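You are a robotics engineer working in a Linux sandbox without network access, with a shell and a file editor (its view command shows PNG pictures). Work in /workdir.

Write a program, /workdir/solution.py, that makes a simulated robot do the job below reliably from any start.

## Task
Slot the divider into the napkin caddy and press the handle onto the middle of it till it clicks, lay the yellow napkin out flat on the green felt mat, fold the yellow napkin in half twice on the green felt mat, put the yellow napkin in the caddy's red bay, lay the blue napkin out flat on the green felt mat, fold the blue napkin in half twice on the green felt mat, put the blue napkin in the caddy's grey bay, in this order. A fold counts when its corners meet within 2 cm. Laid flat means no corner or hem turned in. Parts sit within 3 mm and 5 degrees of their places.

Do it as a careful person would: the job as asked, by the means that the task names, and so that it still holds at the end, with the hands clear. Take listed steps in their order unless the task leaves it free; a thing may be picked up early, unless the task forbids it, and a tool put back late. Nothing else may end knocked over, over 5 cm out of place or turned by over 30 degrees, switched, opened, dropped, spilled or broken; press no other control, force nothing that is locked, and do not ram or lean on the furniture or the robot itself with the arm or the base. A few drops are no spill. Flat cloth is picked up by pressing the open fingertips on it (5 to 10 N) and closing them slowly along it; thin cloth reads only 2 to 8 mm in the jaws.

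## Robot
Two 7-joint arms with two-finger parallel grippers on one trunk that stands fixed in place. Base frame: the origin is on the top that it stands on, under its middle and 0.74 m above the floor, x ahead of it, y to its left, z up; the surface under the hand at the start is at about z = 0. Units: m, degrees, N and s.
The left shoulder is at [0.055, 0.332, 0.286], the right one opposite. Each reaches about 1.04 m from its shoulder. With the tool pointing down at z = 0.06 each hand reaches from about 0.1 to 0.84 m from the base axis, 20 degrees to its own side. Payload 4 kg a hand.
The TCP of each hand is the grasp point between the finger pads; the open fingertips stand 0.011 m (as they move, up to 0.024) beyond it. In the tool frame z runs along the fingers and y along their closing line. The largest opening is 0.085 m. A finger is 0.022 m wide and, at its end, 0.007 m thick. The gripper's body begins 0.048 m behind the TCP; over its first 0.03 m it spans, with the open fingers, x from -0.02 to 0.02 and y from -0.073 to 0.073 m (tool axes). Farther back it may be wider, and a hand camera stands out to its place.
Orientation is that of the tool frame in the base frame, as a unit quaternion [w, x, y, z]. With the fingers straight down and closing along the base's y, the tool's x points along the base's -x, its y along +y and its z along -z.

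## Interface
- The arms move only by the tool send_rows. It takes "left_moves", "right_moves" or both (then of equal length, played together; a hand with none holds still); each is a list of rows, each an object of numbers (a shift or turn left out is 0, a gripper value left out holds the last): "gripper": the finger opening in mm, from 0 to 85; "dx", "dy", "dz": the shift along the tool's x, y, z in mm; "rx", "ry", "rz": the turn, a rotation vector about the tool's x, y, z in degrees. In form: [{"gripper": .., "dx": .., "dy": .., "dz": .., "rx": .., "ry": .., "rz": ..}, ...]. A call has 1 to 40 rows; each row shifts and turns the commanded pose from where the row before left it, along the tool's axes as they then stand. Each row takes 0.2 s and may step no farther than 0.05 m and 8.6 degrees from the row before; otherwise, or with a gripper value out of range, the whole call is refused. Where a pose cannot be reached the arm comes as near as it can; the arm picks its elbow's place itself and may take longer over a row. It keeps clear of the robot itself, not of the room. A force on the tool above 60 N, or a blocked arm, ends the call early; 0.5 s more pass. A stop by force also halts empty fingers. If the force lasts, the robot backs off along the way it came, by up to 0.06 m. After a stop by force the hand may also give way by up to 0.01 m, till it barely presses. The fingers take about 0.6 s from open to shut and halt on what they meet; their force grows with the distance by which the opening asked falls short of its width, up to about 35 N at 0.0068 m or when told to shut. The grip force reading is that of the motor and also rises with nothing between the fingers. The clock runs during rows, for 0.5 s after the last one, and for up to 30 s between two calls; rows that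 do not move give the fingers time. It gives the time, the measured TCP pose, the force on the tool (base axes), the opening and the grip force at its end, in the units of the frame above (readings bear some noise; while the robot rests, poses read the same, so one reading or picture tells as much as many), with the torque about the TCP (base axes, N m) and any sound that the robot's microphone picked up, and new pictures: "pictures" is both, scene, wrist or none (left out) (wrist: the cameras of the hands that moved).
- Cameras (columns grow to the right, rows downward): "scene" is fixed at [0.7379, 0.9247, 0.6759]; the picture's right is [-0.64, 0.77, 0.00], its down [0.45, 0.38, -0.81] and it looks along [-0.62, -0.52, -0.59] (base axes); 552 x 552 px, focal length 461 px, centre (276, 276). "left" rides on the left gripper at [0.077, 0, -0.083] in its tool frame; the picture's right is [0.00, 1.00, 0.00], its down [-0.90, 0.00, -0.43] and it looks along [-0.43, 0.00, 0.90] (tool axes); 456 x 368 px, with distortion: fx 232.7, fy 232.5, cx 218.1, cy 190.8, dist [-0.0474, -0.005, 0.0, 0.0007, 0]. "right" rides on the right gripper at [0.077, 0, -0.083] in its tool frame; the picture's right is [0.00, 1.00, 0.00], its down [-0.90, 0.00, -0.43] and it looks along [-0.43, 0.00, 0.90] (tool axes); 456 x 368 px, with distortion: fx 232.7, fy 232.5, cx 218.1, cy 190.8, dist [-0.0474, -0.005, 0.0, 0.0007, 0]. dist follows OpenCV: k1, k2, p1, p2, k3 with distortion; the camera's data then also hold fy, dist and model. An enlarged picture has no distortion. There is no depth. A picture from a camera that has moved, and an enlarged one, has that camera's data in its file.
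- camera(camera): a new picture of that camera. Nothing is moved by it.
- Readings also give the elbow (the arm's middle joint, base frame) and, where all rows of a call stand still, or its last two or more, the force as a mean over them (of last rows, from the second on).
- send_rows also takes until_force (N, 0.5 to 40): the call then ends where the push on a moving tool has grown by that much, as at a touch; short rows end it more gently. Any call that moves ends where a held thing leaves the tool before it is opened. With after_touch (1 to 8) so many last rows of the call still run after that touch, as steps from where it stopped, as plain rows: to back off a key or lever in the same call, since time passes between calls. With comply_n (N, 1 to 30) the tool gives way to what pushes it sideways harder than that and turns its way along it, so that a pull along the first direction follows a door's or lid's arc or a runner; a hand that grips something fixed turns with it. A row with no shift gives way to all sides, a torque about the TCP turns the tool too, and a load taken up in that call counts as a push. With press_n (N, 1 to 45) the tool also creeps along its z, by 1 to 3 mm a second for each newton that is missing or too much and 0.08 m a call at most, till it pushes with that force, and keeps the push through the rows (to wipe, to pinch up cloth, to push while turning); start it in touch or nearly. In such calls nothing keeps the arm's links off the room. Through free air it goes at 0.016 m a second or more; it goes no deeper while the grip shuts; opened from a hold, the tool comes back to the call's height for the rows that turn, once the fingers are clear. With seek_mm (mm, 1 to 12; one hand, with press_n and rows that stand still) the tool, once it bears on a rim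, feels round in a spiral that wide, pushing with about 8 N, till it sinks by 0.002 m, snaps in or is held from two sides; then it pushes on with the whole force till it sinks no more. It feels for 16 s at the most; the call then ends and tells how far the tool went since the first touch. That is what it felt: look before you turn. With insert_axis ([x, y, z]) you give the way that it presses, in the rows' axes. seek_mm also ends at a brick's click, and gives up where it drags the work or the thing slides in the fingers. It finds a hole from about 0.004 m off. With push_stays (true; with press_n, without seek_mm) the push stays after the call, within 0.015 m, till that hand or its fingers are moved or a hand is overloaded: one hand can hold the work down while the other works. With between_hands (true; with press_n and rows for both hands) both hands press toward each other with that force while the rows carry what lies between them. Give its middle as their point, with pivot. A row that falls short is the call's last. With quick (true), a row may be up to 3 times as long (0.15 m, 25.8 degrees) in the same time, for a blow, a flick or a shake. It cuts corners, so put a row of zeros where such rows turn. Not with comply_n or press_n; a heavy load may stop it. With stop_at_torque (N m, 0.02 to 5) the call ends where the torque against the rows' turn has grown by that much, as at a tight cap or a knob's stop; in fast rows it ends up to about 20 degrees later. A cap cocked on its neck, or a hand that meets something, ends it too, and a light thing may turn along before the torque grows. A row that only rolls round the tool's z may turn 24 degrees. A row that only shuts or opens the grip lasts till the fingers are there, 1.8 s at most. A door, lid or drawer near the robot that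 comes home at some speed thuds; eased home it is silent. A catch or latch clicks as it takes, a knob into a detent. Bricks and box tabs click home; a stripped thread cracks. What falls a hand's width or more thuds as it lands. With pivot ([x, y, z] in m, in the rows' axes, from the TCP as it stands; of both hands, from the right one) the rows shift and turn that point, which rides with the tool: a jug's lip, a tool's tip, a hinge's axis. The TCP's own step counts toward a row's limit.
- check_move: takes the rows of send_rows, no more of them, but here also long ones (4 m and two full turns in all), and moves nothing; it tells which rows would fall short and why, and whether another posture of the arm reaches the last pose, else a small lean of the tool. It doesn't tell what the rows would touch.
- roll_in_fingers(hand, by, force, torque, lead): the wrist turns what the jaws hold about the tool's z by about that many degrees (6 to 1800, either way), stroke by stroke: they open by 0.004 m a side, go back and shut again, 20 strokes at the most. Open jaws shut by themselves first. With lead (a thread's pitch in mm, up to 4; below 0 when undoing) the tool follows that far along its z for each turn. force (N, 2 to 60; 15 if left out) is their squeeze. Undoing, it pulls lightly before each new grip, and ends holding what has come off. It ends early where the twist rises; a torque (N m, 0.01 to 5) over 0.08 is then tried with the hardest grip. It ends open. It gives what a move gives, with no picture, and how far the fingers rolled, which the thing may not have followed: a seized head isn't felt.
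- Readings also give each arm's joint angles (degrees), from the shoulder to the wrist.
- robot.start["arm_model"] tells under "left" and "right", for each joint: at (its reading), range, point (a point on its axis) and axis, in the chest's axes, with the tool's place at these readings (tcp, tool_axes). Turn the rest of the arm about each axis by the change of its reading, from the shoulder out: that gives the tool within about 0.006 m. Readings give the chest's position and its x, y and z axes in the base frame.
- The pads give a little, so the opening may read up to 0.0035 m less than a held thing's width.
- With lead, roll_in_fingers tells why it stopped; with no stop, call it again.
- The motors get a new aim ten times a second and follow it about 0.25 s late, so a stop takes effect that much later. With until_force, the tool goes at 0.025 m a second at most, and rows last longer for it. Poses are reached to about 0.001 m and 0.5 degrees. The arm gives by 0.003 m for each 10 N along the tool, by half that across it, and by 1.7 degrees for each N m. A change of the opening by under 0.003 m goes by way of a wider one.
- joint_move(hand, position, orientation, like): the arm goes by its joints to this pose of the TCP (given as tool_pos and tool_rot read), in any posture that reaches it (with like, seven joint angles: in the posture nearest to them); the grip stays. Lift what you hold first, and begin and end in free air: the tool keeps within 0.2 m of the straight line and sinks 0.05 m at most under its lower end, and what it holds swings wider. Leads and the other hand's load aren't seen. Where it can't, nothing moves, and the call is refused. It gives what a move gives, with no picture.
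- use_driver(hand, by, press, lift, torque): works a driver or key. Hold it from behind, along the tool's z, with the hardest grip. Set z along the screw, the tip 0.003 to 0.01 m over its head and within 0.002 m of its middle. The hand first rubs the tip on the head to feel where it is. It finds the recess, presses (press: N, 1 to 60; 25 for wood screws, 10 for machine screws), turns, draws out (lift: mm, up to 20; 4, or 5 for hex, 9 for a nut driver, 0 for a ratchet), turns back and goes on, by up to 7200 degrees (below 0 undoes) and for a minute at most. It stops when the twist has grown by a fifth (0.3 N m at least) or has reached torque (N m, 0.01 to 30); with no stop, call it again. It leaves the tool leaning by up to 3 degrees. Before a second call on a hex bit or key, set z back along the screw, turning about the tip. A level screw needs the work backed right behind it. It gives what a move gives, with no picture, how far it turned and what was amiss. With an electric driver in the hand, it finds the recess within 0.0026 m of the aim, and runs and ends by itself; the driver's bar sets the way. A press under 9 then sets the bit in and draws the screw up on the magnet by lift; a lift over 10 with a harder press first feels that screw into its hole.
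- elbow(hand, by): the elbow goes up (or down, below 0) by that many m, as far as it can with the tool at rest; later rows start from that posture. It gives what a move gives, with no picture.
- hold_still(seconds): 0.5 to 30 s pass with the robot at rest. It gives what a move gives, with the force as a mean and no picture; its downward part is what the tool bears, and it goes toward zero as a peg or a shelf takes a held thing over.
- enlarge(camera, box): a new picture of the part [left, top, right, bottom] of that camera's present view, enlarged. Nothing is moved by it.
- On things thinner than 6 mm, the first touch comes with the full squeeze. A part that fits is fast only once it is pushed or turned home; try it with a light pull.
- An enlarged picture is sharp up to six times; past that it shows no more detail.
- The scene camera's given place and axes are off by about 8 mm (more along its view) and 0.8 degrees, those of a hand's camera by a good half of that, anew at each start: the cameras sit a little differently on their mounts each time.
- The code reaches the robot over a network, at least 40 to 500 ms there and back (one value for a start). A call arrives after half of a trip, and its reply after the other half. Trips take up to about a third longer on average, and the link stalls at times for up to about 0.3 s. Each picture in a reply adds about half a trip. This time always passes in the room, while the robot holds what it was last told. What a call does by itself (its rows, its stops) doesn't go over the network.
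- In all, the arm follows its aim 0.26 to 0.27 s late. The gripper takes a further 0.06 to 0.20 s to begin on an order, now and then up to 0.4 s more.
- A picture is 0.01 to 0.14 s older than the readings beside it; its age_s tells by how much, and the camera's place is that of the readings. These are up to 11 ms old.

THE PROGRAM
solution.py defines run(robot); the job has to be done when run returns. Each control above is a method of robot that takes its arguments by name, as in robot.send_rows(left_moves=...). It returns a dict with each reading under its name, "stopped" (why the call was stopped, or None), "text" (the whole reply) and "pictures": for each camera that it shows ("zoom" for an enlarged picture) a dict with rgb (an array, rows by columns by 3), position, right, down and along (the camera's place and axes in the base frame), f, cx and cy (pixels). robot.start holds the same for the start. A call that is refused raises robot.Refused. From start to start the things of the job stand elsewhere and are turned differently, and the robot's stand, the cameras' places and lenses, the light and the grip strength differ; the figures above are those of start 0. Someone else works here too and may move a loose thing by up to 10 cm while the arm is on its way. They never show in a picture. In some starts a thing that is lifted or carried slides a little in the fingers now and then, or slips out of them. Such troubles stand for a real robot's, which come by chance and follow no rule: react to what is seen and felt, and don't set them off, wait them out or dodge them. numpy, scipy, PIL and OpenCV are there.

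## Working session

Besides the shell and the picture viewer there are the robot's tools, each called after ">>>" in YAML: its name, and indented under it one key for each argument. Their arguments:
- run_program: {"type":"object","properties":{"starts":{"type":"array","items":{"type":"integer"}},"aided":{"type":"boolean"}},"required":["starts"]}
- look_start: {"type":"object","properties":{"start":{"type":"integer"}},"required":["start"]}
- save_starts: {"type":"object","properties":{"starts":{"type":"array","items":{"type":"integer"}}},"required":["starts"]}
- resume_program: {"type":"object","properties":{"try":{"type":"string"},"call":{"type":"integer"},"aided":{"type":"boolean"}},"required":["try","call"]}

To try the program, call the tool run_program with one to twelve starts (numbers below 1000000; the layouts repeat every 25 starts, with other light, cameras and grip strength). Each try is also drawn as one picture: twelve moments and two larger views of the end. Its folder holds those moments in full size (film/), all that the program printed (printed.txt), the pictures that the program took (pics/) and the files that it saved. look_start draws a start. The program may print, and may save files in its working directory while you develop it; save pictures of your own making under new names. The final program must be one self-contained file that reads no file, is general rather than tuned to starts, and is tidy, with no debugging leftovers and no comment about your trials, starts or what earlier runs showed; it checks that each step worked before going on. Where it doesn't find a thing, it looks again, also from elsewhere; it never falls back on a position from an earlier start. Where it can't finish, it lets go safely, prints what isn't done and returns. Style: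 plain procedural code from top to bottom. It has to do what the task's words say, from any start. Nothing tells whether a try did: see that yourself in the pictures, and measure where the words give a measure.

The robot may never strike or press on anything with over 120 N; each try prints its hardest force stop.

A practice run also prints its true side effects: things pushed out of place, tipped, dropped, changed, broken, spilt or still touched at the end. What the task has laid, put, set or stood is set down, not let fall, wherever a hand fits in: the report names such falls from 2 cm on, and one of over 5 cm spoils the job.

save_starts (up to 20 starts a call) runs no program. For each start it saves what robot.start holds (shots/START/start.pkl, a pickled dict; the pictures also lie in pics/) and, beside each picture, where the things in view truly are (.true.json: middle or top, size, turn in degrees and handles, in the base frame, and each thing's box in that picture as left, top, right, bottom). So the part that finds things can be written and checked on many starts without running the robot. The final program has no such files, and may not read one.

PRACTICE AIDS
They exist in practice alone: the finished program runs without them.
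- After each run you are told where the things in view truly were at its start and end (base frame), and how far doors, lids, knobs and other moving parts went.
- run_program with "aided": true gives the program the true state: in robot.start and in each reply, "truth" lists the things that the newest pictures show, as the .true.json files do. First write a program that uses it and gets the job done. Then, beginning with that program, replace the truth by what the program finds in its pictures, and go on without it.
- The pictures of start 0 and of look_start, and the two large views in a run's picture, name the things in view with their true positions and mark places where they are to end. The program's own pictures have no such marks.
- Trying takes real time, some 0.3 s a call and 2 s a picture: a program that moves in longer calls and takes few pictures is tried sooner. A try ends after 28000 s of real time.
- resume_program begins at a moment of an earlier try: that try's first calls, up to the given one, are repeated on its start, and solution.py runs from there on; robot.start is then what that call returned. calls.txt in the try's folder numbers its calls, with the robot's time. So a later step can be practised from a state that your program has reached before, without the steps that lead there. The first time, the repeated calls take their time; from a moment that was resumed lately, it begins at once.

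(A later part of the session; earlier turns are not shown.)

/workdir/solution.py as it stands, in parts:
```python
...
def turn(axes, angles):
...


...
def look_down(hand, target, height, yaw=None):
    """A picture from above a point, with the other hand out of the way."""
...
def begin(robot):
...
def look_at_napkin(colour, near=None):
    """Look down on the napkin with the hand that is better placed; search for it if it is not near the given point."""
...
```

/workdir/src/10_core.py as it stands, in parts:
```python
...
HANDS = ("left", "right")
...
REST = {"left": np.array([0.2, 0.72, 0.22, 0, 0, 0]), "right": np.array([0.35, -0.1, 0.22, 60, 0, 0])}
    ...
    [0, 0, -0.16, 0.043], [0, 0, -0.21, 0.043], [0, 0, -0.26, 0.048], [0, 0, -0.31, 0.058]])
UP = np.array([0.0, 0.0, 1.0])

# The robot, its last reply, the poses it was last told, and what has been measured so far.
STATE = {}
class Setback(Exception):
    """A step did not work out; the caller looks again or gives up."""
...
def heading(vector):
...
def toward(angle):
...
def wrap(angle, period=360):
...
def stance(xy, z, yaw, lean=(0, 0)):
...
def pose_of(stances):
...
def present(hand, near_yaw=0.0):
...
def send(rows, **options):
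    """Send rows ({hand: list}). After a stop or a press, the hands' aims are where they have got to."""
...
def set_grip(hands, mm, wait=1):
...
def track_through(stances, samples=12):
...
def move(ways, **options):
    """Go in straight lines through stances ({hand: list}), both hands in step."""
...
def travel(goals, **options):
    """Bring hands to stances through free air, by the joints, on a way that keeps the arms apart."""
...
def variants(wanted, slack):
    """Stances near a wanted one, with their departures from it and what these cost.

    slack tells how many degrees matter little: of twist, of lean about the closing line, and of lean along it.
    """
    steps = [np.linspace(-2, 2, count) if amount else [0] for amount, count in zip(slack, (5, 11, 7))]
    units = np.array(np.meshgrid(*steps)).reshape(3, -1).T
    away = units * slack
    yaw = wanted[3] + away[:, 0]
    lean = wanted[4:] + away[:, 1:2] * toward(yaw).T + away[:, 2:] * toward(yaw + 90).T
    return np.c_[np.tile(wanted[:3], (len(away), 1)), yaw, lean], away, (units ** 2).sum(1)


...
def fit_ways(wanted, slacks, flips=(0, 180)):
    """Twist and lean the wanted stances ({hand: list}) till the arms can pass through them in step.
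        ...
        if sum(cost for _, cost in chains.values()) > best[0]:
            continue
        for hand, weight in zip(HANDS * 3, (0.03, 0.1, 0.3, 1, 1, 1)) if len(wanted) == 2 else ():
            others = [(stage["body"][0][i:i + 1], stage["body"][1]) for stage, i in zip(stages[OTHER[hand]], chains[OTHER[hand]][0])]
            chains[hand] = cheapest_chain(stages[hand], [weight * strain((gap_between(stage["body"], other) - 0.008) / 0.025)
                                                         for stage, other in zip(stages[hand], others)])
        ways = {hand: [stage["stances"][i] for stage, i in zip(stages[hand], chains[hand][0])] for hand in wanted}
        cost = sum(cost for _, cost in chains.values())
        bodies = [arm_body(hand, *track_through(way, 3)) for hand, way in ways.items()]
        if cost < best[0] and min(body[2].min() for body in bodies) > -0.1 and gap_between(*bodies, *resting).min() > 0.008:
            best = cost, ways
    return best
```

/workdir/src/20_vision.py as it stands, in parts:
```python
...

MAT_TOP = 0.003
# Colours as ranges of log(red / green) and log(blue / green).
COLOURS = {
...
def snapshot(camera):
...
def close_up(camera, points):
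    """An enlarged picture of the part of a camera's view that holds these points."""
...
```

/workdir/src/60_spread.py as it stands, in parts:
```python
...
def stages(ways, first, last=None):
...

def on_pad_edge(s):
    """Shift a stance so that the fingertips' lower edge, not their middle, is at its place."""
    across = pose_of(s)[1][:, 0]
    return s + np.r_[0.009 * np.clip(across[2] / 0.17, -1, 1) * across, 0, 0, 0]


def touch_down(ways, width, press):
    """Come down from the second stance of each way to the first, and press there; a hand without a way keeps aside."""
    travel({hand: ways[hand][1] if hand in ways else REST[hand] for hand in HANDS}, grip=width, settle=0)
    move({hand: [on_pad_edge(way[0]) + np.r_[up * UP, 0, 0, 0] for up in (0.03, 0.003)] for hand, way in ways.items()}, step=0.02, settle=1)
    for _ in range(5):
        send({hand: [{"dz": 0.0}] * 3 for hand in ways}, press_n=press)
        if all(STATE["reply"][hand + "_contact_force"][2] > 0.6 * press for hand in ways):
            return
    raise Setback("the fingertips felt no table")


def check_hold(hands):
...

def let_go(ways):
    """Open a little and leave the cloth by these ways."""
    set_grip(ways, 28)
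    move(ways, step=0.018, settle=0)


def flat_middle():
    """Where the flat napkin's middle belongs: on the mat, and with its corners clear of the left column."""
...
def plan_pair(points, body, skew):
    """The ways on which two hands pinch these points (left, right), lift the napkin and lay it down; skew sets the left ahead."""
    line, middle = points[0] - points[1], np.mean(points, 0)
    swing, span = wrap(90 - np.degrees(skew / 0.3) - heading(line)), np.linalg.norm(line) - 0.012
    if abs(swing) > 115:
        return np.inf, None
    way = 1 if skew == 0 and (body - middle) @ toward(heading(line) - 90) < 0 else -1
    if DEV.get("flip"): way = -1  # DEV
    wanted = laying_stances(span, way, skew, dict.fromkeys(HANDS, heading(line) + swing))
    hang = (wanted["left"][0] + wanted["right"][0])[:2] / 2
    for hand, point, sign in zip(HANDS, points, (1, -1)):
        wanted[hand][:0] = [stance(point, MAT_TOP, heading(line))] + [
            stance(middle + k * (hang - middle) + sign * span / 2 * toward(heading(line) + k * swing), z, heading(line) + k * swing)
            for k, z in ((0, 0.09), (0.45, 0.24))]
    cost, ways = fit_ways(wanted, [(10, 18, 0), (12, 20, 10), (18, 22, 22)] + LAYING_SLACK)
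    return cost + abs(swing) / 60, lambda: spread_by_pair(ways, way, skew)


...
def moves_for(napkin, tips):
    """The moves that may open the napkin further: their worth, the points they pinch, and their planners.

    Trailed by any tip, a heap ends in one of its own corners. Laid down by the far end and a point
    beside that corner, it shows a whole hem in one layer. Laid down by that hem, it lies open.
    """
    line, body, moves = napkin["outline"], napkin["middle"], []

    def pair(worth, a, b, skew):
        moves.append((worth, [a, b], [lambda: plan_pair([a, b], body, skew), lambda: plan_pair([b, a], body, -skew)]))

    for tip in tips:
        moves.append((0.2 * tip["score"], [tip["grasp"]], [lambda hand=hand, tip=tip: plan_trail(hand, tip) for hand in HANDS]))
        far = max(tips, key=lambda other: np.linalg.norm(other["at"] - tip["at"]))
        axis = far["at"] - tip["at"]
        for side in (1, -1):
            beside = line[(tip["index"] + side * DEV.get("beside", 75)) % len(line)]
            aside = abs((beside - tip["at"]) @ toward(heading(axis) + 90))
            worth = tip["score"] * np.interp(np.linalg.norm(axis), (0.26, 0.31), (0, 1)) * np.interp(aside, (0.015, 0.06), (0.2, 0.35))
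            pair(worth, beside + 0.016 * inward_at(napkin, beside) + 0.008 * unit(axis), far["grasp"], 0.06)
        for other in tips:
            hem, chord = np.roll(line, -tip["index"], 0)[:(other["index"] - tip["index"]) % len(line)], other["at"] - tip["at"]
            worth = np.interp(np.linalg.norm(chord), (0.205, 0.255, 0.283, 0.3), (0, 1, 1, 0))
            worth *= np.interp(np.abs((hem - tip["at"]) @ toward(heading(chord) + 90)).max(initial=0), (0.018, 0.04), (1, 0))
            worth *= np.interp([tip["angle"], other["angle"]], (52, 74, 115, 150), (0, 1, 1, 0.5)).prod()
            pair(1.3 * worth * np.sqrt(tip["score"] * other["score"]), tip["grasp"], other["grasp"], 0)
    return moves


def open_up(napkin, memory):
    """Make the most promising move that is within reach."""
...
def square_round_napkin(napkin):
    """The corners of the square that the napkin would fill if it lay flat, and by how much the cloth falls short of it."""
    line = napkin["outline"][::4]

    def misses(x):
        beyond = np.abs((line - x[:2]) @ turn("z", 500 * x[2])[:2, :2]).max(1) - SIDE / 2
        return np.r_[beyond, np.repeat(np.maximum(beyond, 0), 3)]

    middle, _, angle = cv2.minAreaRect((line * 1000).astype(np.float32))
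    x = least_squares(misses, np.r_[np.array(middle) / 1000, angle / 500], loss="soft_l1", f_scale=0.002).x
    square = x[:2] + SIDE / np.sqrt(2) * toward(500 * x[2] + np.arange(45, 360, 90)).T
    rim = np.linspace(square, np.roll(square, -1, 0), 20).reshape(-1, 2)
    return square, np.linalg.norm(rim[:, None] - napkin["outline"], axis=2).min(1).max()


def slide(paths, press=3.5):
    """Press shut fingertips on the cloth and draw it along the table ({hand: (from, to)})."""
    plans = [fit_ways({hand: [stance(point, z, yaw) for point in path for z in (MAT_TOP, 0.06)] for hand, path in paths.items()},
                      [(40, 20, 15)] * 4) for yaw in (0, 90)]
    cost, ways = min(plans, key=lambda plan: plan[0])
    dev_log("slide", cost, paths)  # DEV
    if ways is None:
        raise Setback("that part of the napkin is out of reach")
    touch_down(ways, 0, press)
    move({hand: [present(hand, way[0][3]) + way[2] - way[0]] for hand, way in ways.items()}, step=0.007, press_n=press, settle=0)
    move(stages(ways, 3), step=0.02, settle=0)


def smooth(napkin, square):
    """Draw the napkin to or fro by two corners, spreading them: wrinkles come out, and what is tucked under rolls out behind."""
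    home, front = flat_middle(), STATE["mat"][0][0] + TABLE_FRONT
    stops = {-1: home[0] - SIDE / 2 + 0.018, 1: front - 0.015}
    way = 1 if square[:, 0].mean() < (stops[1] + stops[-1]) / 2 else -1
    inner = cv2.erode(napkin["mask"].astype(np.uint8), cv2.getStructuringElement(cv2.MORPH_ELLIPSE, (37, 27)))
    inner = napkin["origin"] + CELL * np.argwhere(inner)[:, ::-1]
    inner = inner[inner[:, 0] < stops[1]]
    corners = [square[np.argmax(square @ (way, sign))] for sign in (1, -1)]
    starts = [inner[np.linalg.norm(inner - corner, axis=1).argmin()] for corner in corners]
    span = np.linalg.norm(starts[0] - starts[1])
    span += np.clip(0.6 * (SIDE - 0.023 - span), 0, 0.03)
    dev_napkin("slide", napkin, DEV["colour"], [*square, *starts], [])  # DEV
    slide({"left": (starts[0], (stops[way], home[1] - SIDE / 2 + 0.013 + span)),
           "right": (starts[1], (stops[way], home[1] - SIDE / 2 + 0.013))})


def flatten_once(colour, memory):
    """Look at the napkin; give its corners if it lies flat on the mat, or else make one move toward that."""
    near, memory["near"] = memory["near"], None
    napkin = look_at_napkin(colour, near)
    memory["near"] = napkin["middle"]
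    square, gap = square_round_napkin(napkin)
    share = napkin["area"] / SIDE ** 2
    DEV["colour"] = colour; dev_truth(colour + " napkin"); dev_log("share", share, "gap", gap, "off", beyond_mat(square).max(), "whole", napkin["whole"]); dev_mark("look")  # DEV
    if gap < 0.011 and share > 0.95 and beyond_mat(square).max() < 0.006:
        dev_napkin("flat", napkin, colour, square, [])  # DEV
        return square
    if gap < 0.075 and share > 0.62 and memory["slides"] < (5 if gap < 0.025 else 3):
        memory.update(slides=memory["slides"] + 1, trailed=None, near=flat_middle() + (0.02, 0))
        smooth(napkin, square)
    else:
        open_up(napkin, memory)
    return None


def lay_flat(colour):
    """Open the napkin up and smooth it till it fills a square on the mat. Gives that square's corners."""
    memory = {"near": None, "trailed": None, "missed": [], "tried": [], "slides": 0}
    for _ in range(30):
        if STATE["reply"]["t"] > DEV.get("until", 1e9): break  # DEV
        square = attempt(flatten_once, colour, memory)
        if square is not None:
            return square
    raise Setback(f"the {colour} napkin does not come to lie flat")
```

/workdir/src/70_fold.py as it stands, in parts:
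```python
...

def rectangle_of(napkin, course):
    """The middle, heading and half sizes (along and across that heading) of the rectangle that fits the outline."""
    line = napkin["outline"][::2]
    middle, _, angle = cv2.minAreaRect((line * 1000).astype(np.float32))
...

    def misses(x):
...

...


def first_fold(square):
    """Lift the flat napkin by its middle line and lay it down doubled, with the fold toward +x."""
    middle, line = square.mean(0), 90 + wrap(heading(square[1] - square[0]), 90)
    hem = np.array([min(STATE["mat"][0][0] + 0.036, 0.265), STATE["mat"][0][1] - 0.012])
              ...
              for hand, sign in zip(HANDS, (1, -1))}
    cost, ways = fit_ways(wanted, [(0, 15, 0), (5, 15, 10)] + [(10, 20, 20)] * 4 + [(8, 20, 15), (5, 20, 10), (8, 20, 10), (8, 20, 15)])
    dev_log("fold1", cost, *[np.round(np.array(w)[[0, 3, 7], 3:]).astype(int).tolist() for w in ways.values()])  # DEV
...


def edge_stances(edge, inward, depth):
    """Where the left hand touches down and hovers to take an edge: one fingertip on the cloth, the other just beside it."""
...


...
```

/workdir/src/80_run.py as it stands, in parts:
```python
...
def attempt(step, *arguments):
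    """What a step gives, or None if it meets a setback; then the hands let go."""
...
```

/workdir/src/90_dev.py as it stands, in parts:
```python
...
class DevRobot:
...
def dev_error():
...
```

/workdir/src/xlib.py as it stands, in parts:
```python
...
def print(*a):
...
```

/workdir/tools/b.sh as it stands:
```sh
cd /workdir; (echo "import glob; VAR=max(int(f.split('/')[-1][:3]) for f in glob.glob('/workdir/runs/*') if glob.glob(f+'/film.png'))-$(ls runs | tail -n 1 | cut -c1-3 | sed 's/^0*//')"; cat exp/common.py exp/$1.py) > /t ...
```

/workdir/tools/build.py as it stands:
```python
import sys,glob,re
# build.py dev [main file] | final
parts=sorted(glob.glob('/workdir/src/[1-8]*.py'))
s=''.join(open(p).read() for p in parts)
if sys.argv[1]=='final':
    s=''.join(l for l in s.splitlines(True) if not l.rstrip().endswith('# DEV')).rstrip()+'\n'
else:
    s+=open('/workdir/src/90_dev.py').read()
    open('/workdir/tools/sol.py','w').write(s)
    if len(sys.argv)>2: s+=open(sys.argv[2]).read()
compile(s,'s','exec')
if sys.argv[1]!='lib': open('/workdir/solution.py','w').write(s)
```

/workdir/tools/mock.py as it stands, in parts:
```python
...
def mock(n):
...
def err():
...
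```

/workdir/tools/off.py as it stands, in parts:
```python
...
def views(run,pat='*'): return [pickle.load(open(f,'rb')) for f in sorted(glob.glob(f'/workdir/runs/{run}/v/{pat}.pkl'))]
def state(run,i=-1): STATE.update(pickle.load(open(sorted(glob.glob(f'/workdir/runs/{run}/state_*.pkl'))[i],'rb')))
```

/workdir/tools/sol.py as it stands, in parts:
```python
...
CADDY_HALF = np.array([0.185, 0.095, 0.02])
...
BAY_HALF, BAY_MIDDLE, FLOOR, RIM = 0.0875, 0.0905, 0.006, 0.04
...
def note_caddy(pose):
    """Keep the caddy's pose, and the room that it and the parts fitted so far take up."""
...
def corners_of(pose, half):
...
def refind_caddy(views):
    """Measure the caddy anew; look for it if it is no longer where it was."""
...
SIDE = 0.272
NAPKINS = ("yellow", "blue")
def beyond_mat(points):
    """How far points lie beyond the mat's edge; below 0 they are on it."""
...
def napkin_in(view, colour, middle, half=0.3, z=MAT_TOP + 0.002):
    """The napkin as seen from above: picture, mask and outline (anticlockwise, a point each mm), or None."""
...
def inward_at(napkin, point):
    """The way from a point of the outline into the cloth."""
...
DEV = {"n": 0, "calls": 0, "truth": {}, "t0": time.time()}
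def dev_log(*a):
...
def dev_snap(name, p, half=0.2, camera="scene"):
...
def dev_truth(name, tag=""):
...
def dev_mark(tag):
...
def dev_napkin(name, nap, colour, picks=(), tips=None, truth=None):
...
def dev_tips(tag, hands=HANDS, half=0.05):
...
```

```bash
cd /workdir && python3 - <<'E'
import re
def sub(p,a,b):
    s=open(p).read();assert a in s,(p,a);open(p,'w').write(s.replace(a,b))
p='/workdir/src/60_spread.py'
sub(p,'''def on_pad_edge(s):
    """Shift a stance so that the fingertips' lower edge, not their middle, is at its place."""
    across = pose_of(s)[1][:, 0]
    return s + np.r_[0.009 * np.clip(across[2] / 0.17, -1, 1) * across, 0, 0, 0]


''','')
sub(p,"on_pad_edge(way[0]) + np","way[0] + np")
sub(p,'side * DEV.get("beside", 75)','side * 75')
sub(p,'''    if DEV.get("flip"): way = -1  # DEV\n''','')
sub(p,"            pair(worth, beside +","            worth *= napkin[\"area\"] < 0.8 * SIDE ** 2\n            pair(worth, beside +")
sub(p,"stops = {-1: home[0] - SIDE / 2 + 0.018,","stops = {-1: home[0] - SIDE / 2 + 0.016,")
s=open(p).read()
a=s.index('def slide(');b=s.index('def smooth(')
s=s[:a]+'''def plan_slide(paths, yaws):
    return min((fit_ways({hand: [stance(point, z, yaw) for point in path for z in (MAT_TOP, 0.06)] for hand, path in paths.items()},
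                         [(40, 20, 15)] * 4) for yaw in yaws), key=lambda plan: plan[0])


def slide(plans, press):
    """Press shut fingertips on the cloth and draw it along the table, by the cheapest of these plans."""
    cost, ways = min(plans, key=lambda plan: plan[0])
    dev_log("slide", cost, press)  # DEV
    if ways is None:
        raise Setback("that part of the napkin is out of reach")
    touch_down(ways, 0, press)
    move({hand: [present(hand, way[0][3]) + way[2] - way[0]] for hand, way in ways.items()}, step=0.007, press_n=press, settle=0)
    move(stages(ways, 3), step=0.02, settle=0)


def stroke_out(napkin, bare):
    """Stroke a flap that lies turned in on top of the napkin out toward the place that it leaves bare."""
    crease = napkin["outline"][np.linalg.norm(napkin["outline"] - bare, axis=1).argmin()]
    out = -inward_at(napkin, crease)
    path = crease - (0.008 + 0.5 * np.linalg.norm(bare - crease)) * out, bare + 0.008 * out
    dev_napkin("stroke", napkin, DEV["colour"], path, [])  # DEV
    slide([plan_slide({hand: path}, [heading(out) + 90]) for hand in HANDS], 2.5)


'''+s[b:]
open(p,'w').write(s)
sub(p,'''    slide({"left": (starts[0], (stops[way], home[1] - SIDE / 2 + 0.013 + span)),
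           "right": (starts[1], (stops[way], home[1] - SIDE / 2 + 0.013))})''','''    side = home[1] - SIDE / 2 + 0.013
    slide([plan_slide({"left": (starts[0], (stops[way], side + span)), "right": (starts[1], (stops[way], side))}, (0, 90))], 3.5)''')
sub(p,'''    return square, np.linalg.norm(rim[:, None] - napkin["outline"], axis=2).min(1).max()''','''    gaps = np.linalg.norm(rim[:, None] - napkin["outline"], axis=2).min(1)
    return square, gaps.max(), rim[gaps.argmax()]''')
sub(p,"and by how much the cloth falls short of it.","and how far and where the cloth falls short of it.")
sub(p,"square, gap = square_round_napkin","square, gap, bare = square_round_napkin")
s=open(p).read()
a=s.index("    if gap < 0.011 and share");b=s.index('def lay_flat(')
s=s[:a]+'''    slides, on_mat = memory["slides"], beyond_mat(square).max() < 0.012
    if gap < 0.011 and share > 0.95 and on_mat and slides:
        dev_napkin("flat", napkin, colour, square, [])  # DEV
        return square
    if gap > 0.075 or share < 0.62 or slides >= (6 if gap < 0.03 else 3) + (not on_mat):
        open_up(napkin, memory)
        return None
    memory.update(slides=slides + 1, trailed=None, near=flat_middle() + (0.02, 0))
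    if slides in (2, 4) and 0.011 < gap < 0.045:
        stroke_out(napkin, bare)
    else:
        smooth(napkin, square)
    return None


'''+s[b:]
open(p,'w').write(s)

p='/workdir/src/10_core.py'
sub(p,'''    return np.c_[np.tile(wanted[:3], (len(away), 1)), yaw, lean], away, (units ** 2).sum(1)''','''    stances = np.c_[np.tile(wanted[:3], (len(away), 1)), yaw, lean]
    if wanted[2] <= MAT_TOP:
        # On the table it is the fingertips' lower edge, not their middle, that has to be at the place.
        across = pose_of(stances)[1][:, :, 0]
        stances[:, :3] += 0.009 * np.clip(across[:, 2:] / 0.17, -1, 1) * across
    return stances, away, (units ** 2).sum(1)''')
sub(p,"track_through(way, 3)","track_through(way, 6)")
sub(p,"UP = np.array([0.0, 0.0, 1.0])\n","UP = np.array([0.0, 0.0, 1.0])\nMAT_TOP = 0.003\n")
sub('/workdir/src/20_vision.py',"MAT_TOP = 0.003\n","")

p='/workdir/src/70_fold.py'
s=open(p).read()
s=s.replace('''    middle, line = square.mean(0), 90 + wrap''','''    middle, line = square.mean(0) + (0.002, 0), 90 + wrap''')
s=s[:s.index('def edge_stances')]+'''def edge_stances(edge, out):
    """Where the left hand touches down and hovers to take an edge: one fingertip on the cloth, the other just beside it."""
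    return [stance(edge + (0.005 - EDGE_DEPTH / 2) * out, z, heading(out) + 90, -3 * out) for z in (MAT_TOP, 0.07)]


def take_edge(ways, out):
    """One fingertip holds the cloth down while the other slides in on the mat and turns all layers of the edge up against it."""
    width = 1000 * EDGE_DEPTH + 10
    touch_down(ways, width, 6)
    step = STATE["aim"]["left"][1].T @ np.r_[-out, 0] * (width / 2 - 3) / 7
    rows = [dict(zip(("gripper", "dx", "dy", "dz"), (float(mm), *step.tolist()))) for mm in np.linspace(width, 0, 8)[1:]]
    send({"left": rows + [{"dz": 0.0}] * 3}, press_n=6)
    dev_tips("shut", ["left"], 0.07)  # DEV
    check_hold(ways)


def second_fold(middle, course, half):
    """Take the doubled napkin's end toward +y and turn it over onto the other end."""
    out, line = toward(course), middle + 0.012 * toward(course - 90)
    arm = half[0] - EDGE_DEPTH
    arc = [(0.75 * arm, 0.42 * arm, -25), (0.1 * arm, 0.88 * arm, -5), (-0.55 * arm, 0.7 * arm, 20), (0.009 - arm, 0.04, 35), (0.001 - arm, 0.022, 40),
           (-0.03 - arm, 0.024, 40), (-0.045 - arm, 0.07, 40)]
    wanted = edge_stances(line + half[0] * out, out) + [stance(line + s * out, z, course + 90, pitch * out) for s, z, pitch in arc]
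    ways = planned({"left": wanted}, [(0, 5, 0), (5, 10, 5)] + [(0, 6, 8)] * 7)
    take_edge(ways, out)
    move(stages(ways, 2, -2), step=0.015)
    dev_snap("laid", np.r_[middle - 0.06 * out, 0.02], 0.11)  # DEV
    check_hold(ways)
    let_go(stages(ways, -2))
    return middle - half[0] / 2 * out


def bay_of(colour):
    """The middle of a napkin's bay, and the way along the divider that leads away from the robot."""
    middle, axes = STATE["caddy"]
    return middle[:2] + (1 if colour == "yellow" else -1) * BAY_MIDDLE * axes[:2, 0], np.sign(axes[1, 1]) * axes[:2, 1]


def stowing_stances(colour, yaw):
    bay, out = bay_of(colour)
    yaw += wrap(heading(out) + 90 - yaw, 180)
    return [stance(bay + s * out, z, yaw, -pitch * out) for s, z, pitch in STOWING_ARC]


def stow(colour, middle, course, half):
    """Lift the folded napkin by its last fold, draw it in over the caddy's rim and lay it on the bay's floor."""
    course += DEV.get("end", 0)  # DEV
    out = toward(course)
    edge = middle + half[0] * out
    if DEV.get("end"): edge = edge - 0.004 * out  # DEV
    wanted = edge_stances(edge, out) + [stance(edge - s * out, z, course + 90) for s, z in ((0.02, 0.07), (0.07, 0.155))]
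    ways = planned({"left": wanted + stowing_stances(colour, course + 90)}, [(0, 5, 0), (5, 10, 5), (5, 10, 8), (10, 10, 10)] + STOWING_SLACK)
    take_edge(ways, out)
    move(stages(ways, 2, 5), step=0.02, settle=4)
    dev_snap("hang", ways["left"][4][:3] - 0.05 * UP, 0.11); dev_truth(colour + " napkin", "hang")  # DEV
    check_hold(ways)
    refind_caddy([close_up("scene", corners_of(STATE["caddy"], CADDY_HALF + 0.03)), snapshot("left")])
    ways = planned({"left": stowing_stances(colour, ways["left"][4][3])}, STOWING_SLACK, (0,))
    move(stages(ways, 0, -2), step=0.015)
    dev_snap("in", np.r_[bay_of(colour)[0], 0.02], 0.11)  # DEV
    check_hold(ways)
    let_go(stages(ways, -2), 20)
    return bay_of(colour)[0]


'''
s=s.replace('''    cost, ways = fit_ways(wanted, [(0, 15, 0)''','''    ways = planned(wanted, [(0, 15, 0)''')
s=re.sub(r'    dev_log\("fold1".*\n','',s)
s=s.replace('''

def rectangle_of''','''# How a folded napkin is drawn into its bay: the fingertips' way from the bay's middle, their height, and the fingers' pitch.
STOWING_ARC = [(-0.16, 0.17, 0), (-0.11, 0.14, 0), (-0.05, 0.1, 15), (0.01, 0.06, 25), (0.048, 0.026, 25), (0.056, 0.04, 25), (0.07, 0.12, 20)]
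STOWING_SLACK = [(5, 10, 12)] * 2 + [(0, 6, 10)] * 5
# How much of an edge the fingers take.
EDGE_DEPTH = 0.023


def planned(*request):
    cost, ways = fit_ways(*request)
    dev_log("plan", sys._getframe(1).f_code.co_name, cost, *[np.round(np.array(w)[[0, 3, -3], 3:]).astype(int).tolist() for w in (ways or {}).values()])  # DEV
    if cost > 100:
        raise Setback("the napkin or its place is out of reach")
    return ways


def rectangle_of''',1)
open(p,'w').write(s)
sub('/workdir/src/60_spread.py','def let_go(ways):','def let_go(ways, width=28):')
sub('/workdir/src/60_spread.py','set_grip(ways, 28)','set_grip(ways, width)')
E
cat > /tmp/m.py <<'E'
import sys;sys.path.insert(0,'/workdir/tools')
from mock import *
DEV['offline']=1;DEV['colour']='x';sol.refind_caddy=lambda v:None
sol.dev_log=lambda *a: print(a[1][:6],round(a[2]),a[3][-1][1:] if len(a)>3 else '',end=' | ') if a[0]=='plan' else None
for n in range(0,25):
    mock(n);STATE['fitted']=2;note_caddy(STATE['caddy']);print('\n',n,end=' ')
    try:
        c=first_fold(flat_middle()+0.136*np.array([[1,1],[-1,1],[-1,-1],[1,-1]])) if n in (0,3,5) else np.array([min(STATE['mat'][0][0]+0.1,0.33),STATE['mat'][0][1]-0.01])
        c=second_fold(c,90,(0.137,0.068))
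        for col in NAPKINS:
            DEV['end']=180*(n%2);stow(col,c,90,(0.07,0.068));travel(REST)
    except Exception: print(err())
E
python3 tools/build.py lib; python3 /tmp/m.py
```

```text
 0 first_ 1 [0, 0] | second 10 [2, 35] | OverflowError('cannot convert float infinity to integer') <module>:11>stow:1505>planned:1417><lambda>:4

 1 second 9 [2, 35] | OverflowError('cannot convert float infinity to integer') <module>:11>stow:1505>planned:1417><lambda>:4

 2 second 9 [2, 35] | stow 1 [0, -25] | stow 0 [0, -25] | stow 4 [0, -25] | stow 2 [0, -25] | 
 3 first_ 1 [0, 0] | second 3 [0, 40] | stow 1 [0, -25] | stow 0 [0, -25] | OverflowError('cannot convert float infinity to integer') <module>:11>stow:1505>planned:1417><lambda>:4

 4 second 9 [2, 35] | stow 1 [0, -25] | stow 0 [0, -25] | OverflowError('cannot convert float infinity to integer') <module>:11>stow:1505>planned:1417><lambda>:4

 5 first_ 4 [0, 0] | second 2 [0, 40] | stow 2 [0, -25] | stow 0 [0, -25] | stow 4 [0, -25] | stow 1 [0, -25] | 
 6 second 9 [2, 35] | stow 1 [1, -25] | stow 0 [1, -25] | OverflowError('cannot convert float infinity to integer') <module>:11>stow:1505>planned:1417><lambda>:4

 7 second 9 [2, 35] | stow 0 [2, -25] | stow 0 [2, -25] | stow 3 [2, -25] | stow 2 [2, -25] | 
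 8 second 9 [2, 35] | stow 1 [0, -25] | stow 0 [0, -25] | stow 3 [0, -25] | stow 2 [0, -25] | 
 9 second 2 [0, 40] | stow 3 [0, -25] | stow 0 [0, -25] | OverflowError('cannot convert float infinity to integer') <module>:11>stow:1505>planned:1417><lambda>:4

 10 second 2 [0, 40] | stow 3 [-1, -25] | stow 1 [-1, -25] | OverflowError('cannot convert float infinity to integer') <module>:11>stow:1505>planned:1417><lambda>:4

 11 second 2 [0, 40] | stow 3 [0, -25] | stow 0 [0, -25] | OverflowError('cannot convert float infinity to integer') <module>:11>stow:1505>planned:1417><lambda>:4

 12 second 2 [0, 40] | OverflowError('cannot convert float infinity to integer') <module>:11>stow:1505>planned:1417><lambda>:4

 13 second 9 [2, 35] | stow 1 [0, -25] | stow 0 [0, -25] | OverflowError('cannot convert float infinity to integer') <module>:11>stow:1505>planned:1417><lambda>:4

 14 second 9 [2, 35] | stow 1 [-1, -25] | stow 0 [-1, -25] | OverflowError('cannot convert float infinity to integer') <module>:11>stow:1505>planned:1417><lambda>:4

 15 second 9 [2, 35] | stow 1 [0, -25] | stow 0 [0, -25] | stow 4 [0, -25] | stow 2 [0, -25] | 
 16 second 2 [0, 40] | stow 2 [1, -25] | stow 0 [1, -25] | stow 3 [1, -25] | stow 1 [1, -25] | 
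 17 second 9 [2, 35] | stow 0 [1, -25] | stow 0 [1, -25] | stow 3 [1, -25] | stow 2 [1, -25] | 
 18 second 2 [0, 40] | stow 1 [0, -25] | stow 0 [0, -25] | stow 5 [0, -25] | stow 1 [0, -25] | 
 19 second 2 [0, 40] | stow 2 [2, -25] | stow 0 [2, -25] | OverflowError('cannot convert float infinity to integer') <module>:11>stow:1505>planned:1417><lambda>:4

 20 second 9 [2, 35] | stow 1 [1, -25] | stow 0 [1, -25] | stow 3 [1, -25] | stow 2 [1, -25] | 
 21 second 2 [0, 40] | stow 1 [0, -25] | stow 0 [0, -25] | stow 2 [0, -25] | stow 1 [0, -25] | 
 22 second 2 [0, 40] | stow 2 [0, -25] | stow 0 [0, -25] | OverflowError('cannot convert float infinity to integer') <module>:11>stow:1505>planned:1417><lambda>:4

 23 second 2 [0, 40] | stow 3 [0, -25] | stow 0 [0, -25] | OverflowError('cannot convert float infinity to integer') <module>:11>stow:1505>planned:1417><lambda>:4

 24 second 2 [0, 40] | stow 2 [1, -25] | stow 0 [1, -25] | stow 5 [1, -25] | stow 1 [1, -25] | 
```

```bash
cd /workdir && python3 - <<'E'
def sub(p,a,b):
    s=open(p).read();assert a in s,(p,a);open(p,'w').write(s.replace(a,b))
p='/workdir/src/70_fold.py'
s=open(p).read()
s=s[:s.index('def stowing_stances')]+'''def plan_stowing(colour, flip):
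    bay, out = bay_of(colour)
    return planned({"left": [stance(bay + s * out, z, heading(out) + 90, -pitch * out) for s, z, pitch in STOWING_ARC]},
                   [(5, 10, 16)] * 3 + [(0, 6, 10)] * 4, [flip])


def stow(colour, middle, course, half):
    """Lift the folded napkin by its last fold, draw it in over the caddy's rim and lay it on the bay's floor."""
    course += DEV.get("end", 0)  # DEV
    out = toward(course)
    edge = middle + half[0] * out
    if DEV.get("end"): edge = edge - 0.004 * out  # DEV
    lifting = [stance(edge - s * out, z, course + 90) for s, z in ((0.02, 0.07), (0.07, 0.14), (0.07, 0.22))]
    ways = planned({"left": edge_stances(edge, out) + lifting}, [(0, 5, 0), (5, 10, 5), (5, 10, 8)] + [(10, 10, 10)] * 2)
    flip = 180 * round(wrap(ways["left"][0][3] - course - 90) / 180)
    take_edge(ways, out)
    move(stages(ways, 2), step=0.02)
    check_hold(ways)
    travel({"left": plan_stowing(colour, flip)["left"][0]}, step=0.025, settle=4)
    dev_snap("hang", present("left")[:3] - 0.05 * UP, 0.11); dev_truth(colour + " napkin", "hang"); dev_mark("hang")  # DEV
    check_hold(ways)
    refind_caddy([close_up("scene", corners_of(STATE["caddy"], CADDY_HALF + 0.03)), snapshot("left")])
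    ways = plan_stowing(colour, flip)
    move(stages(ways, 0, -2), step=0.015)
    dev_snap("in", np.r_[bay_of(colour)[0], 0.02], 0.11)  # DEV
    check_hold(ways)
    let_go(stages(ways, -2), 20)
    return bay_of(colour)[0]


'''
open(p,'w').write(s)
sub(p,"STOWING_SLACK = [(5, 10, 12)] * 2 + [(0, 6, 10)] * 5\n","")
sub(p,"(-0.16, 0.17, 0), (-0.11, 0.14, 0)","(-0.125, 0.22, 0), (-0.125, 0.145, 0)")
E
sed -i 's/round(a\[2\])/"%.0f"%a[2]/; s/a\[3\]\[-1\]\[1:\] if len(a)>3 else .., *//' /tmp/m.py; python3 tools/build.py lib; python3 /tmp/m.py | sed 's/stow//g' | tr '\n' ';'
```

```text
; 0 first_ 1 | second 10 |  1 | plan_s 3 | plan_s 3 |  1 | plan_s 0 | plan_s 0 | ; 1 second 9 |  1 | plan_s 3 | plan_s 3 |  1 | plan_s 1 | plan_s 1 | ; 2 second 9 |  1 | plan_s 0 | plan_s 0 |  1 | plan_s 3 | plan_s 3 | ; 3 first_ 1 | second 3 |  1 | plan_s 0 | plan_s 0 |  1 | plan_s 1 | plan_s 1 | ; 4 second 9 |  1 | plan_s 1 | plan_s 1 |  1 | plan_s 3 | plan_s 3 | ; 5 first_ 4 | second 2 |  3 | plan_s 0 | plan_s 0 |  3 | plan_s 1 | plan_s 1 | ; 6 second 9 |  1 | plan_s 0 | plan_s 0 |  1 | plan_s 2 | plan_s 2 | ; 7 second 9 |  1 | plan_s 0 | plan_s 0 |  1 | plan_s 2 | plan_s 2 | ; 8 second 9 |  1 | plan_s 0 | plan_s 0 |  1 | plan_s 2 | plan_s 2 | ; 9 second 2 |  4 | plan_s 0 | plan_s 0 |  4 | plan_s 1 | plan_s 1 | ; 10 second 2 |  3 | plan_s 1 | plan_s 1 |  3 | plan_s 1 | plan_s 1 | ; 11 second 2 |  4 | plan_s 0 | plan_s 0 |  4 | plan_s 1 | plan_s 1 | ; 12 second 2 |  3 | plan_s 1 | plan_s 1 |  3 | plan_s 0 | plan_s 0 | ; 13 second 9 |  1 | plan_s 0 | plan_s 0 |  1 | plan_s 3 | plan_s 3 | ; 14 second 9 |  1 | plan_s 0 | plan_s 0 |  1 | plan_s 2 | plan_s 2 | ; 15 second 9 |  1 | plan_s 0 | plan_s 0 |  1 | plan_s 2 | plan_s 2 | ; 16 second 2 |  3 | plan_s 0 | plan_s 0 |  3 | plan_s 1 | plan_s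 1 | ; 17 second 9 |  1 | plan_s 0 | plan_s 0 |  1 | plan_s 2 | plan_s 2 | ; 18 second 2 |  1 | plan_s 0 | plan_s 0 |  1 | plan_s 1 | plan_s 1 | ; 19 second 2 |  4 | plan_s 0 | plan_s 0 |  4 | plan_s 1 | plan_s 1 | ; 20 second 9 |  1 | plan_s 0 | plan_s 0 |  1 | plan_s 2 | plan_s 2 | ; 21 second 2 |  1 | plan_s 0 | plan_s 0 |  1 | plan_s 1 | plan_s 1 | ; 22 second 2 |  3 | plan_s 0 | plan_s 0 |  3 | plan_s 1 | plan_s 1 | ; 23 second 2 |  4 | plan_s 0 | plan_s 0 |  4 | plan_s 1 | plan_s 1 | ; 24 second 2 |  3 | plan_s 0 | plan_s 0 |  3 | plan_s 1 | plan_s 1 | 
```

```bash
cd /workdir && python3 - <<'E'
def sub(p,a,b):
    s=open(p).read();assert a in s,(p,a);open(p,'w').write(s.replace(a,b))
p='/workdir/src/60_spread.py'
s=open(p).read()
s=s[:s.index('def lay_flat(')]
open(p,'w').write(s)
sub(p,'''def flatten_once(colour, memory):
    """Look at the napkin; give its corners if it lies flat on the mat, or else make one move toward that."""
    near, memory["near"] = memory["near"], None
    napkin = look_at_napkin(colour, near)
    memory["near"] = napkin["middle"]
''','''def flatten_once(napkin, memory):
    """Give the napkin's corners if it lies flat on the mat, or else make one move toward that."""
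''')
sub(p,'''    DEV["colour"] = colour; dev_truth(colour + " napkin"); dev_log("share"''','''    dev_log("share"''')
sub(p,'''; dev_mark("look")  # DEV''','''  # DEV''')
sub(p,'''dev_napkin("flat", napkin, colour, square''','''dev_napkin("flat", napkin, DEV["colour"], square''')
p='/workdir/src/70_fold.py'
sub(p,'''def first_fold(''','''def lies_folded(napkin, folds):
    """Whether the outline is that of a napkin that is folded so many times, edge on edge."""
    middle, course, half = rectangle_of(napkin, 90)
    corners = middle + (half * [[1, 1], [-1, 1], [-1, -1], [1, -1]]) @ turn("z", course)[:2, :2].T
    gap = np.linalg.norm(np.linspace(corners, np.roll(corners, -1, 0), 12).reshape(-1, 1, 2) - napkin["outline"], axis=2).min(1).max()
    dev_log("NOTE", "rect", folds, *(2000 * half).round().astype(int), "g%d" % (1000 * gap))  # DEV
    return gap < 0.018 and np.abs(half - (SIDE / 2 / folds, SIDE / 4)).max() < 0.007


def first_fold(''')
open('/workdir/src/80_run.py','a').write('''def advance(colour, memory):
    """Look at a napkin and do what comes next for it. Gives True once it lies folded in its bay."""
    DEV["colour"] = colour  # DEV
    if memory["stage"] == 3:
        dev_bay(colour)  # DEV
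        return True
    near, memory["near"] = memory["near"], None
    napkin = look_at_napkin(colour, near)
    memory["near"] = napkin["middle"]
    dev_look(colour, napkin, memory)  # DEV
    if memory["stage"] >= 2 and lies_folded(napkin, 2):
        stow(colour, *rectangle_of(napkin, 90))
        memory["stage"] = 3
    elif memory["stage"] >= 1 and lies_folded(napkin, 1):
        memory["stage"] = 2
        memory["near"] = second_fold(*rectangle_of(napkin, 90))
    else:
        memory["stage"] = 0
        square = flatten_once(napkin, memory)
        if square is not None:
            memory["stage"] = 1
            memory["near"] = first_fold(square)
    return False


def fold_and_stow(colour):
    memory = {"stage": 0, "near": None, "trailed": None, "missed": [], "tried": [], "slides": 0}
    memory = STATE.setdefault("memory " + colour, memory)  # DEV
    return any(attempt(advance, colour, memory) for _ in range(60))


def run(robot):
    begin(robot)
    steps = [("find the mat and the caddy", succeeds, survey), ("slot in the divider", succeeds, slot_divider),
             ("press on the handle", succeeds, press_handle)]
    steps += [(f"lay out, fold and stow the {colour} napkin", fold_and_stow, colour) for colour in NAPKINS]
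    for i, (_, do, what) in enumerate(steps):
        if not do(what):
            print("Not done:", "; ".join(name for name, _, _ in steps[i:]))
            break
        dev_mark("step%d" % i)  # DEV
    else:
        print("The caddy is assembled and both napkins lie folded in their bays.")
    attempt(travel, REST)


''')
open('/workdir/src/90_dev.py','a').write('''def dev_pairs(colour):
    c = np.array(dev_truth(colour + " napkin")["own_corners"]); return sorted(int(1000 * np.linalg.norm(c[i] - c[j])) for i in range(4) for j in range(i))
def dev_look(colour, napkin, memory):
    p = dev_pairs(colour); dev_mark("look")
    if memory["stage"]:
        dev_log("NOTE", "F%d@%d" % (memory["stage"], DEV["calls"]), *(p[:2] if memory["stage"] == 1 else p[-1:])); dev_napkin("fold%d" % memory["stage"], napkin, colour, tips=[])
    if STATE["reply"]["t"] > DEV.get("until", 1e9) + 100 * bool(memory["stage"]): raise TimeoutError
def dev_bay(colour):
    b = bay_of(colour)[0]; look_down("left", b, 0.3); dev_snap("bay", np.r_[b, 0.01], 0.11, "left"); dev_snap("bayside", np.r_[b, 0.02], 0.1)
    dev_log("NOTE", "BAY", DEV.get("end", 0), dev_pairs(colour)[-1])
job = run
''')
E
cat > exp/all.py <<'E'
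def run(robot):
    robot=DevRobot(robot)
    k=int(robot.start['pictures']['scene']['rgb'].sum());DEV['until']=640;DEV['end']=180*(k%2)
    try: job(robot)
    except Exception: dev_error()
E
tools/b.sh all; python3 -m pyflakes solution.py 2>/dev/null | head; cat tools/mock_spread.py | head -20
```

```text
19:45:38
import sys;sys.path.insert(0,'/workdir/tools')
from mock import *
DEV['colour']='x';IM=[]
real=sol.dev_napkin
def dn(*a): real(*a);IM.append(cv2.resize(DEV['img'],(230,230),interpolation=cv2.INTER_AREA))
sol.dev_napkin=dn
sol.dev_log=lambda *a: print(*(['%.2f'%a[1],len(a[2]),'%.1f'%a[3]] if a[0]=='choice' else ['%.1f'%a[1]]),end='; ')
for r,calls in (('040_start305',(39,52,65)),('040_start307',(38,51,77)),('040_start309',(38,78)),('040_start318',(46,59)),('040_start303',(46,)),('040_start300',(107,)),('040_start310',(38,73))):
  for k,c in enumerate(calls):
    state(r);v=views(r,'%03d*'%c)[-1];col='blue' if r[-3:] in('318','303') else 'yellow'
    nap=napkin_in(v,col,v['truth'][col+' napkin']['centre'])
    mock(int(r[-3:])%25);STATE['fitted']=2;note_caddy(STATE['caddy']);print(r,c,end=': ')
    try: open_up(nap,{"near": None, "trailed": np.array([0,-1] if c<50 else [1,0]), "missed": [], "tried": [], "slides": 0});print('ok')
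    except Exception: print(err())
IM+=[0*IM[0]]*(-len(IM)%7)
cv2.imwrite('/workdir/view/a.png',np.vstack([np.hstack(IM[i:i+7]) for i in range(0,len(IM),7)])[:,:,::-1])
```

```bash
cd /workdir && cat > /tmp/t.py <<'E'
import sys;sys.path.insert(0,'/workdir/tools')
from mock import *
sol.refind_caddy=lambda v:None;sol.dev_look=lambda *a:None;sol.dev_bay=lambda *a:None
sol.dev_log=lambda *a: print(*[round(x,3) if isinstance(x,float) else x for x in a if not isinstance(x,list)],end='; ')
for r,c,col,st,sl in (('041_start302',84,'blue',0,2),('041_start302',76,'blue',0,6),('041_start303',89,'blue',0,4),('041_start312',105,'blue',0,1),('041_start307',87,'yellow',0,0),('041_start305',34,'blue',0,0),('046_start312',121,'blue',1,0),('048_start312',140,'blue',2,0)):
    state(r);v=views(r,'%03d*'%c)[-1];nap=napkin_in(v,col,v['truth'][col+' napkin']['centre'])
    mock(int(r[-3:])%25);STATE['fitted']=2;note_caddy(STATE['caddy']);print(r,c,end=': ');sol.look_at_napkin=lambda *a:nap
    try: advance(col,{"stage":st,"near": None, "trailed": None, "missed": [], "tried": [], "slides": sl});look_down('left',nap['middle'],0.46,0);look_down('left',bay_of(col)[0],0.3);print('ok')
    except Exception: print(err())
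E
python3 /tmp/t.py
```

```text
041_start302 84: share 0.985 gap 0.031 off 0.043 whole True; slide 2.956 2.5; ok
041_start302 76: share 0.99 gap 0.035 off -0.004 whole True; choice 0.845 9.188; ok
041_start303 89: share 0.988 gap 0.023 off 0.037 whole True; slide 0.001 2.5; ok
041_start312 105: share 1.017 gap 0.004 off 0.007 whole True; plan first_fold 4.117; ok
041_start307 87: share 0.999 gap 0.008 off -0.022 whole True; slide 0.425 3.5; ok
041_start305 34: share 0.345 gap 0.16 off 0.241 whole True; choice 0.13 17.232; Setback('no clear way for the arms') <module>:8>look_down:702>travel:301
046_start312 121: NOTE rect 1 278 134 g2; plan second_fold 2.095; ok
048_start312 140: NOTE rect 2 140 135 g4; plan stow 2.943; plan plan_stowing 0.019; plan plan_stowing 0.019; ok
```

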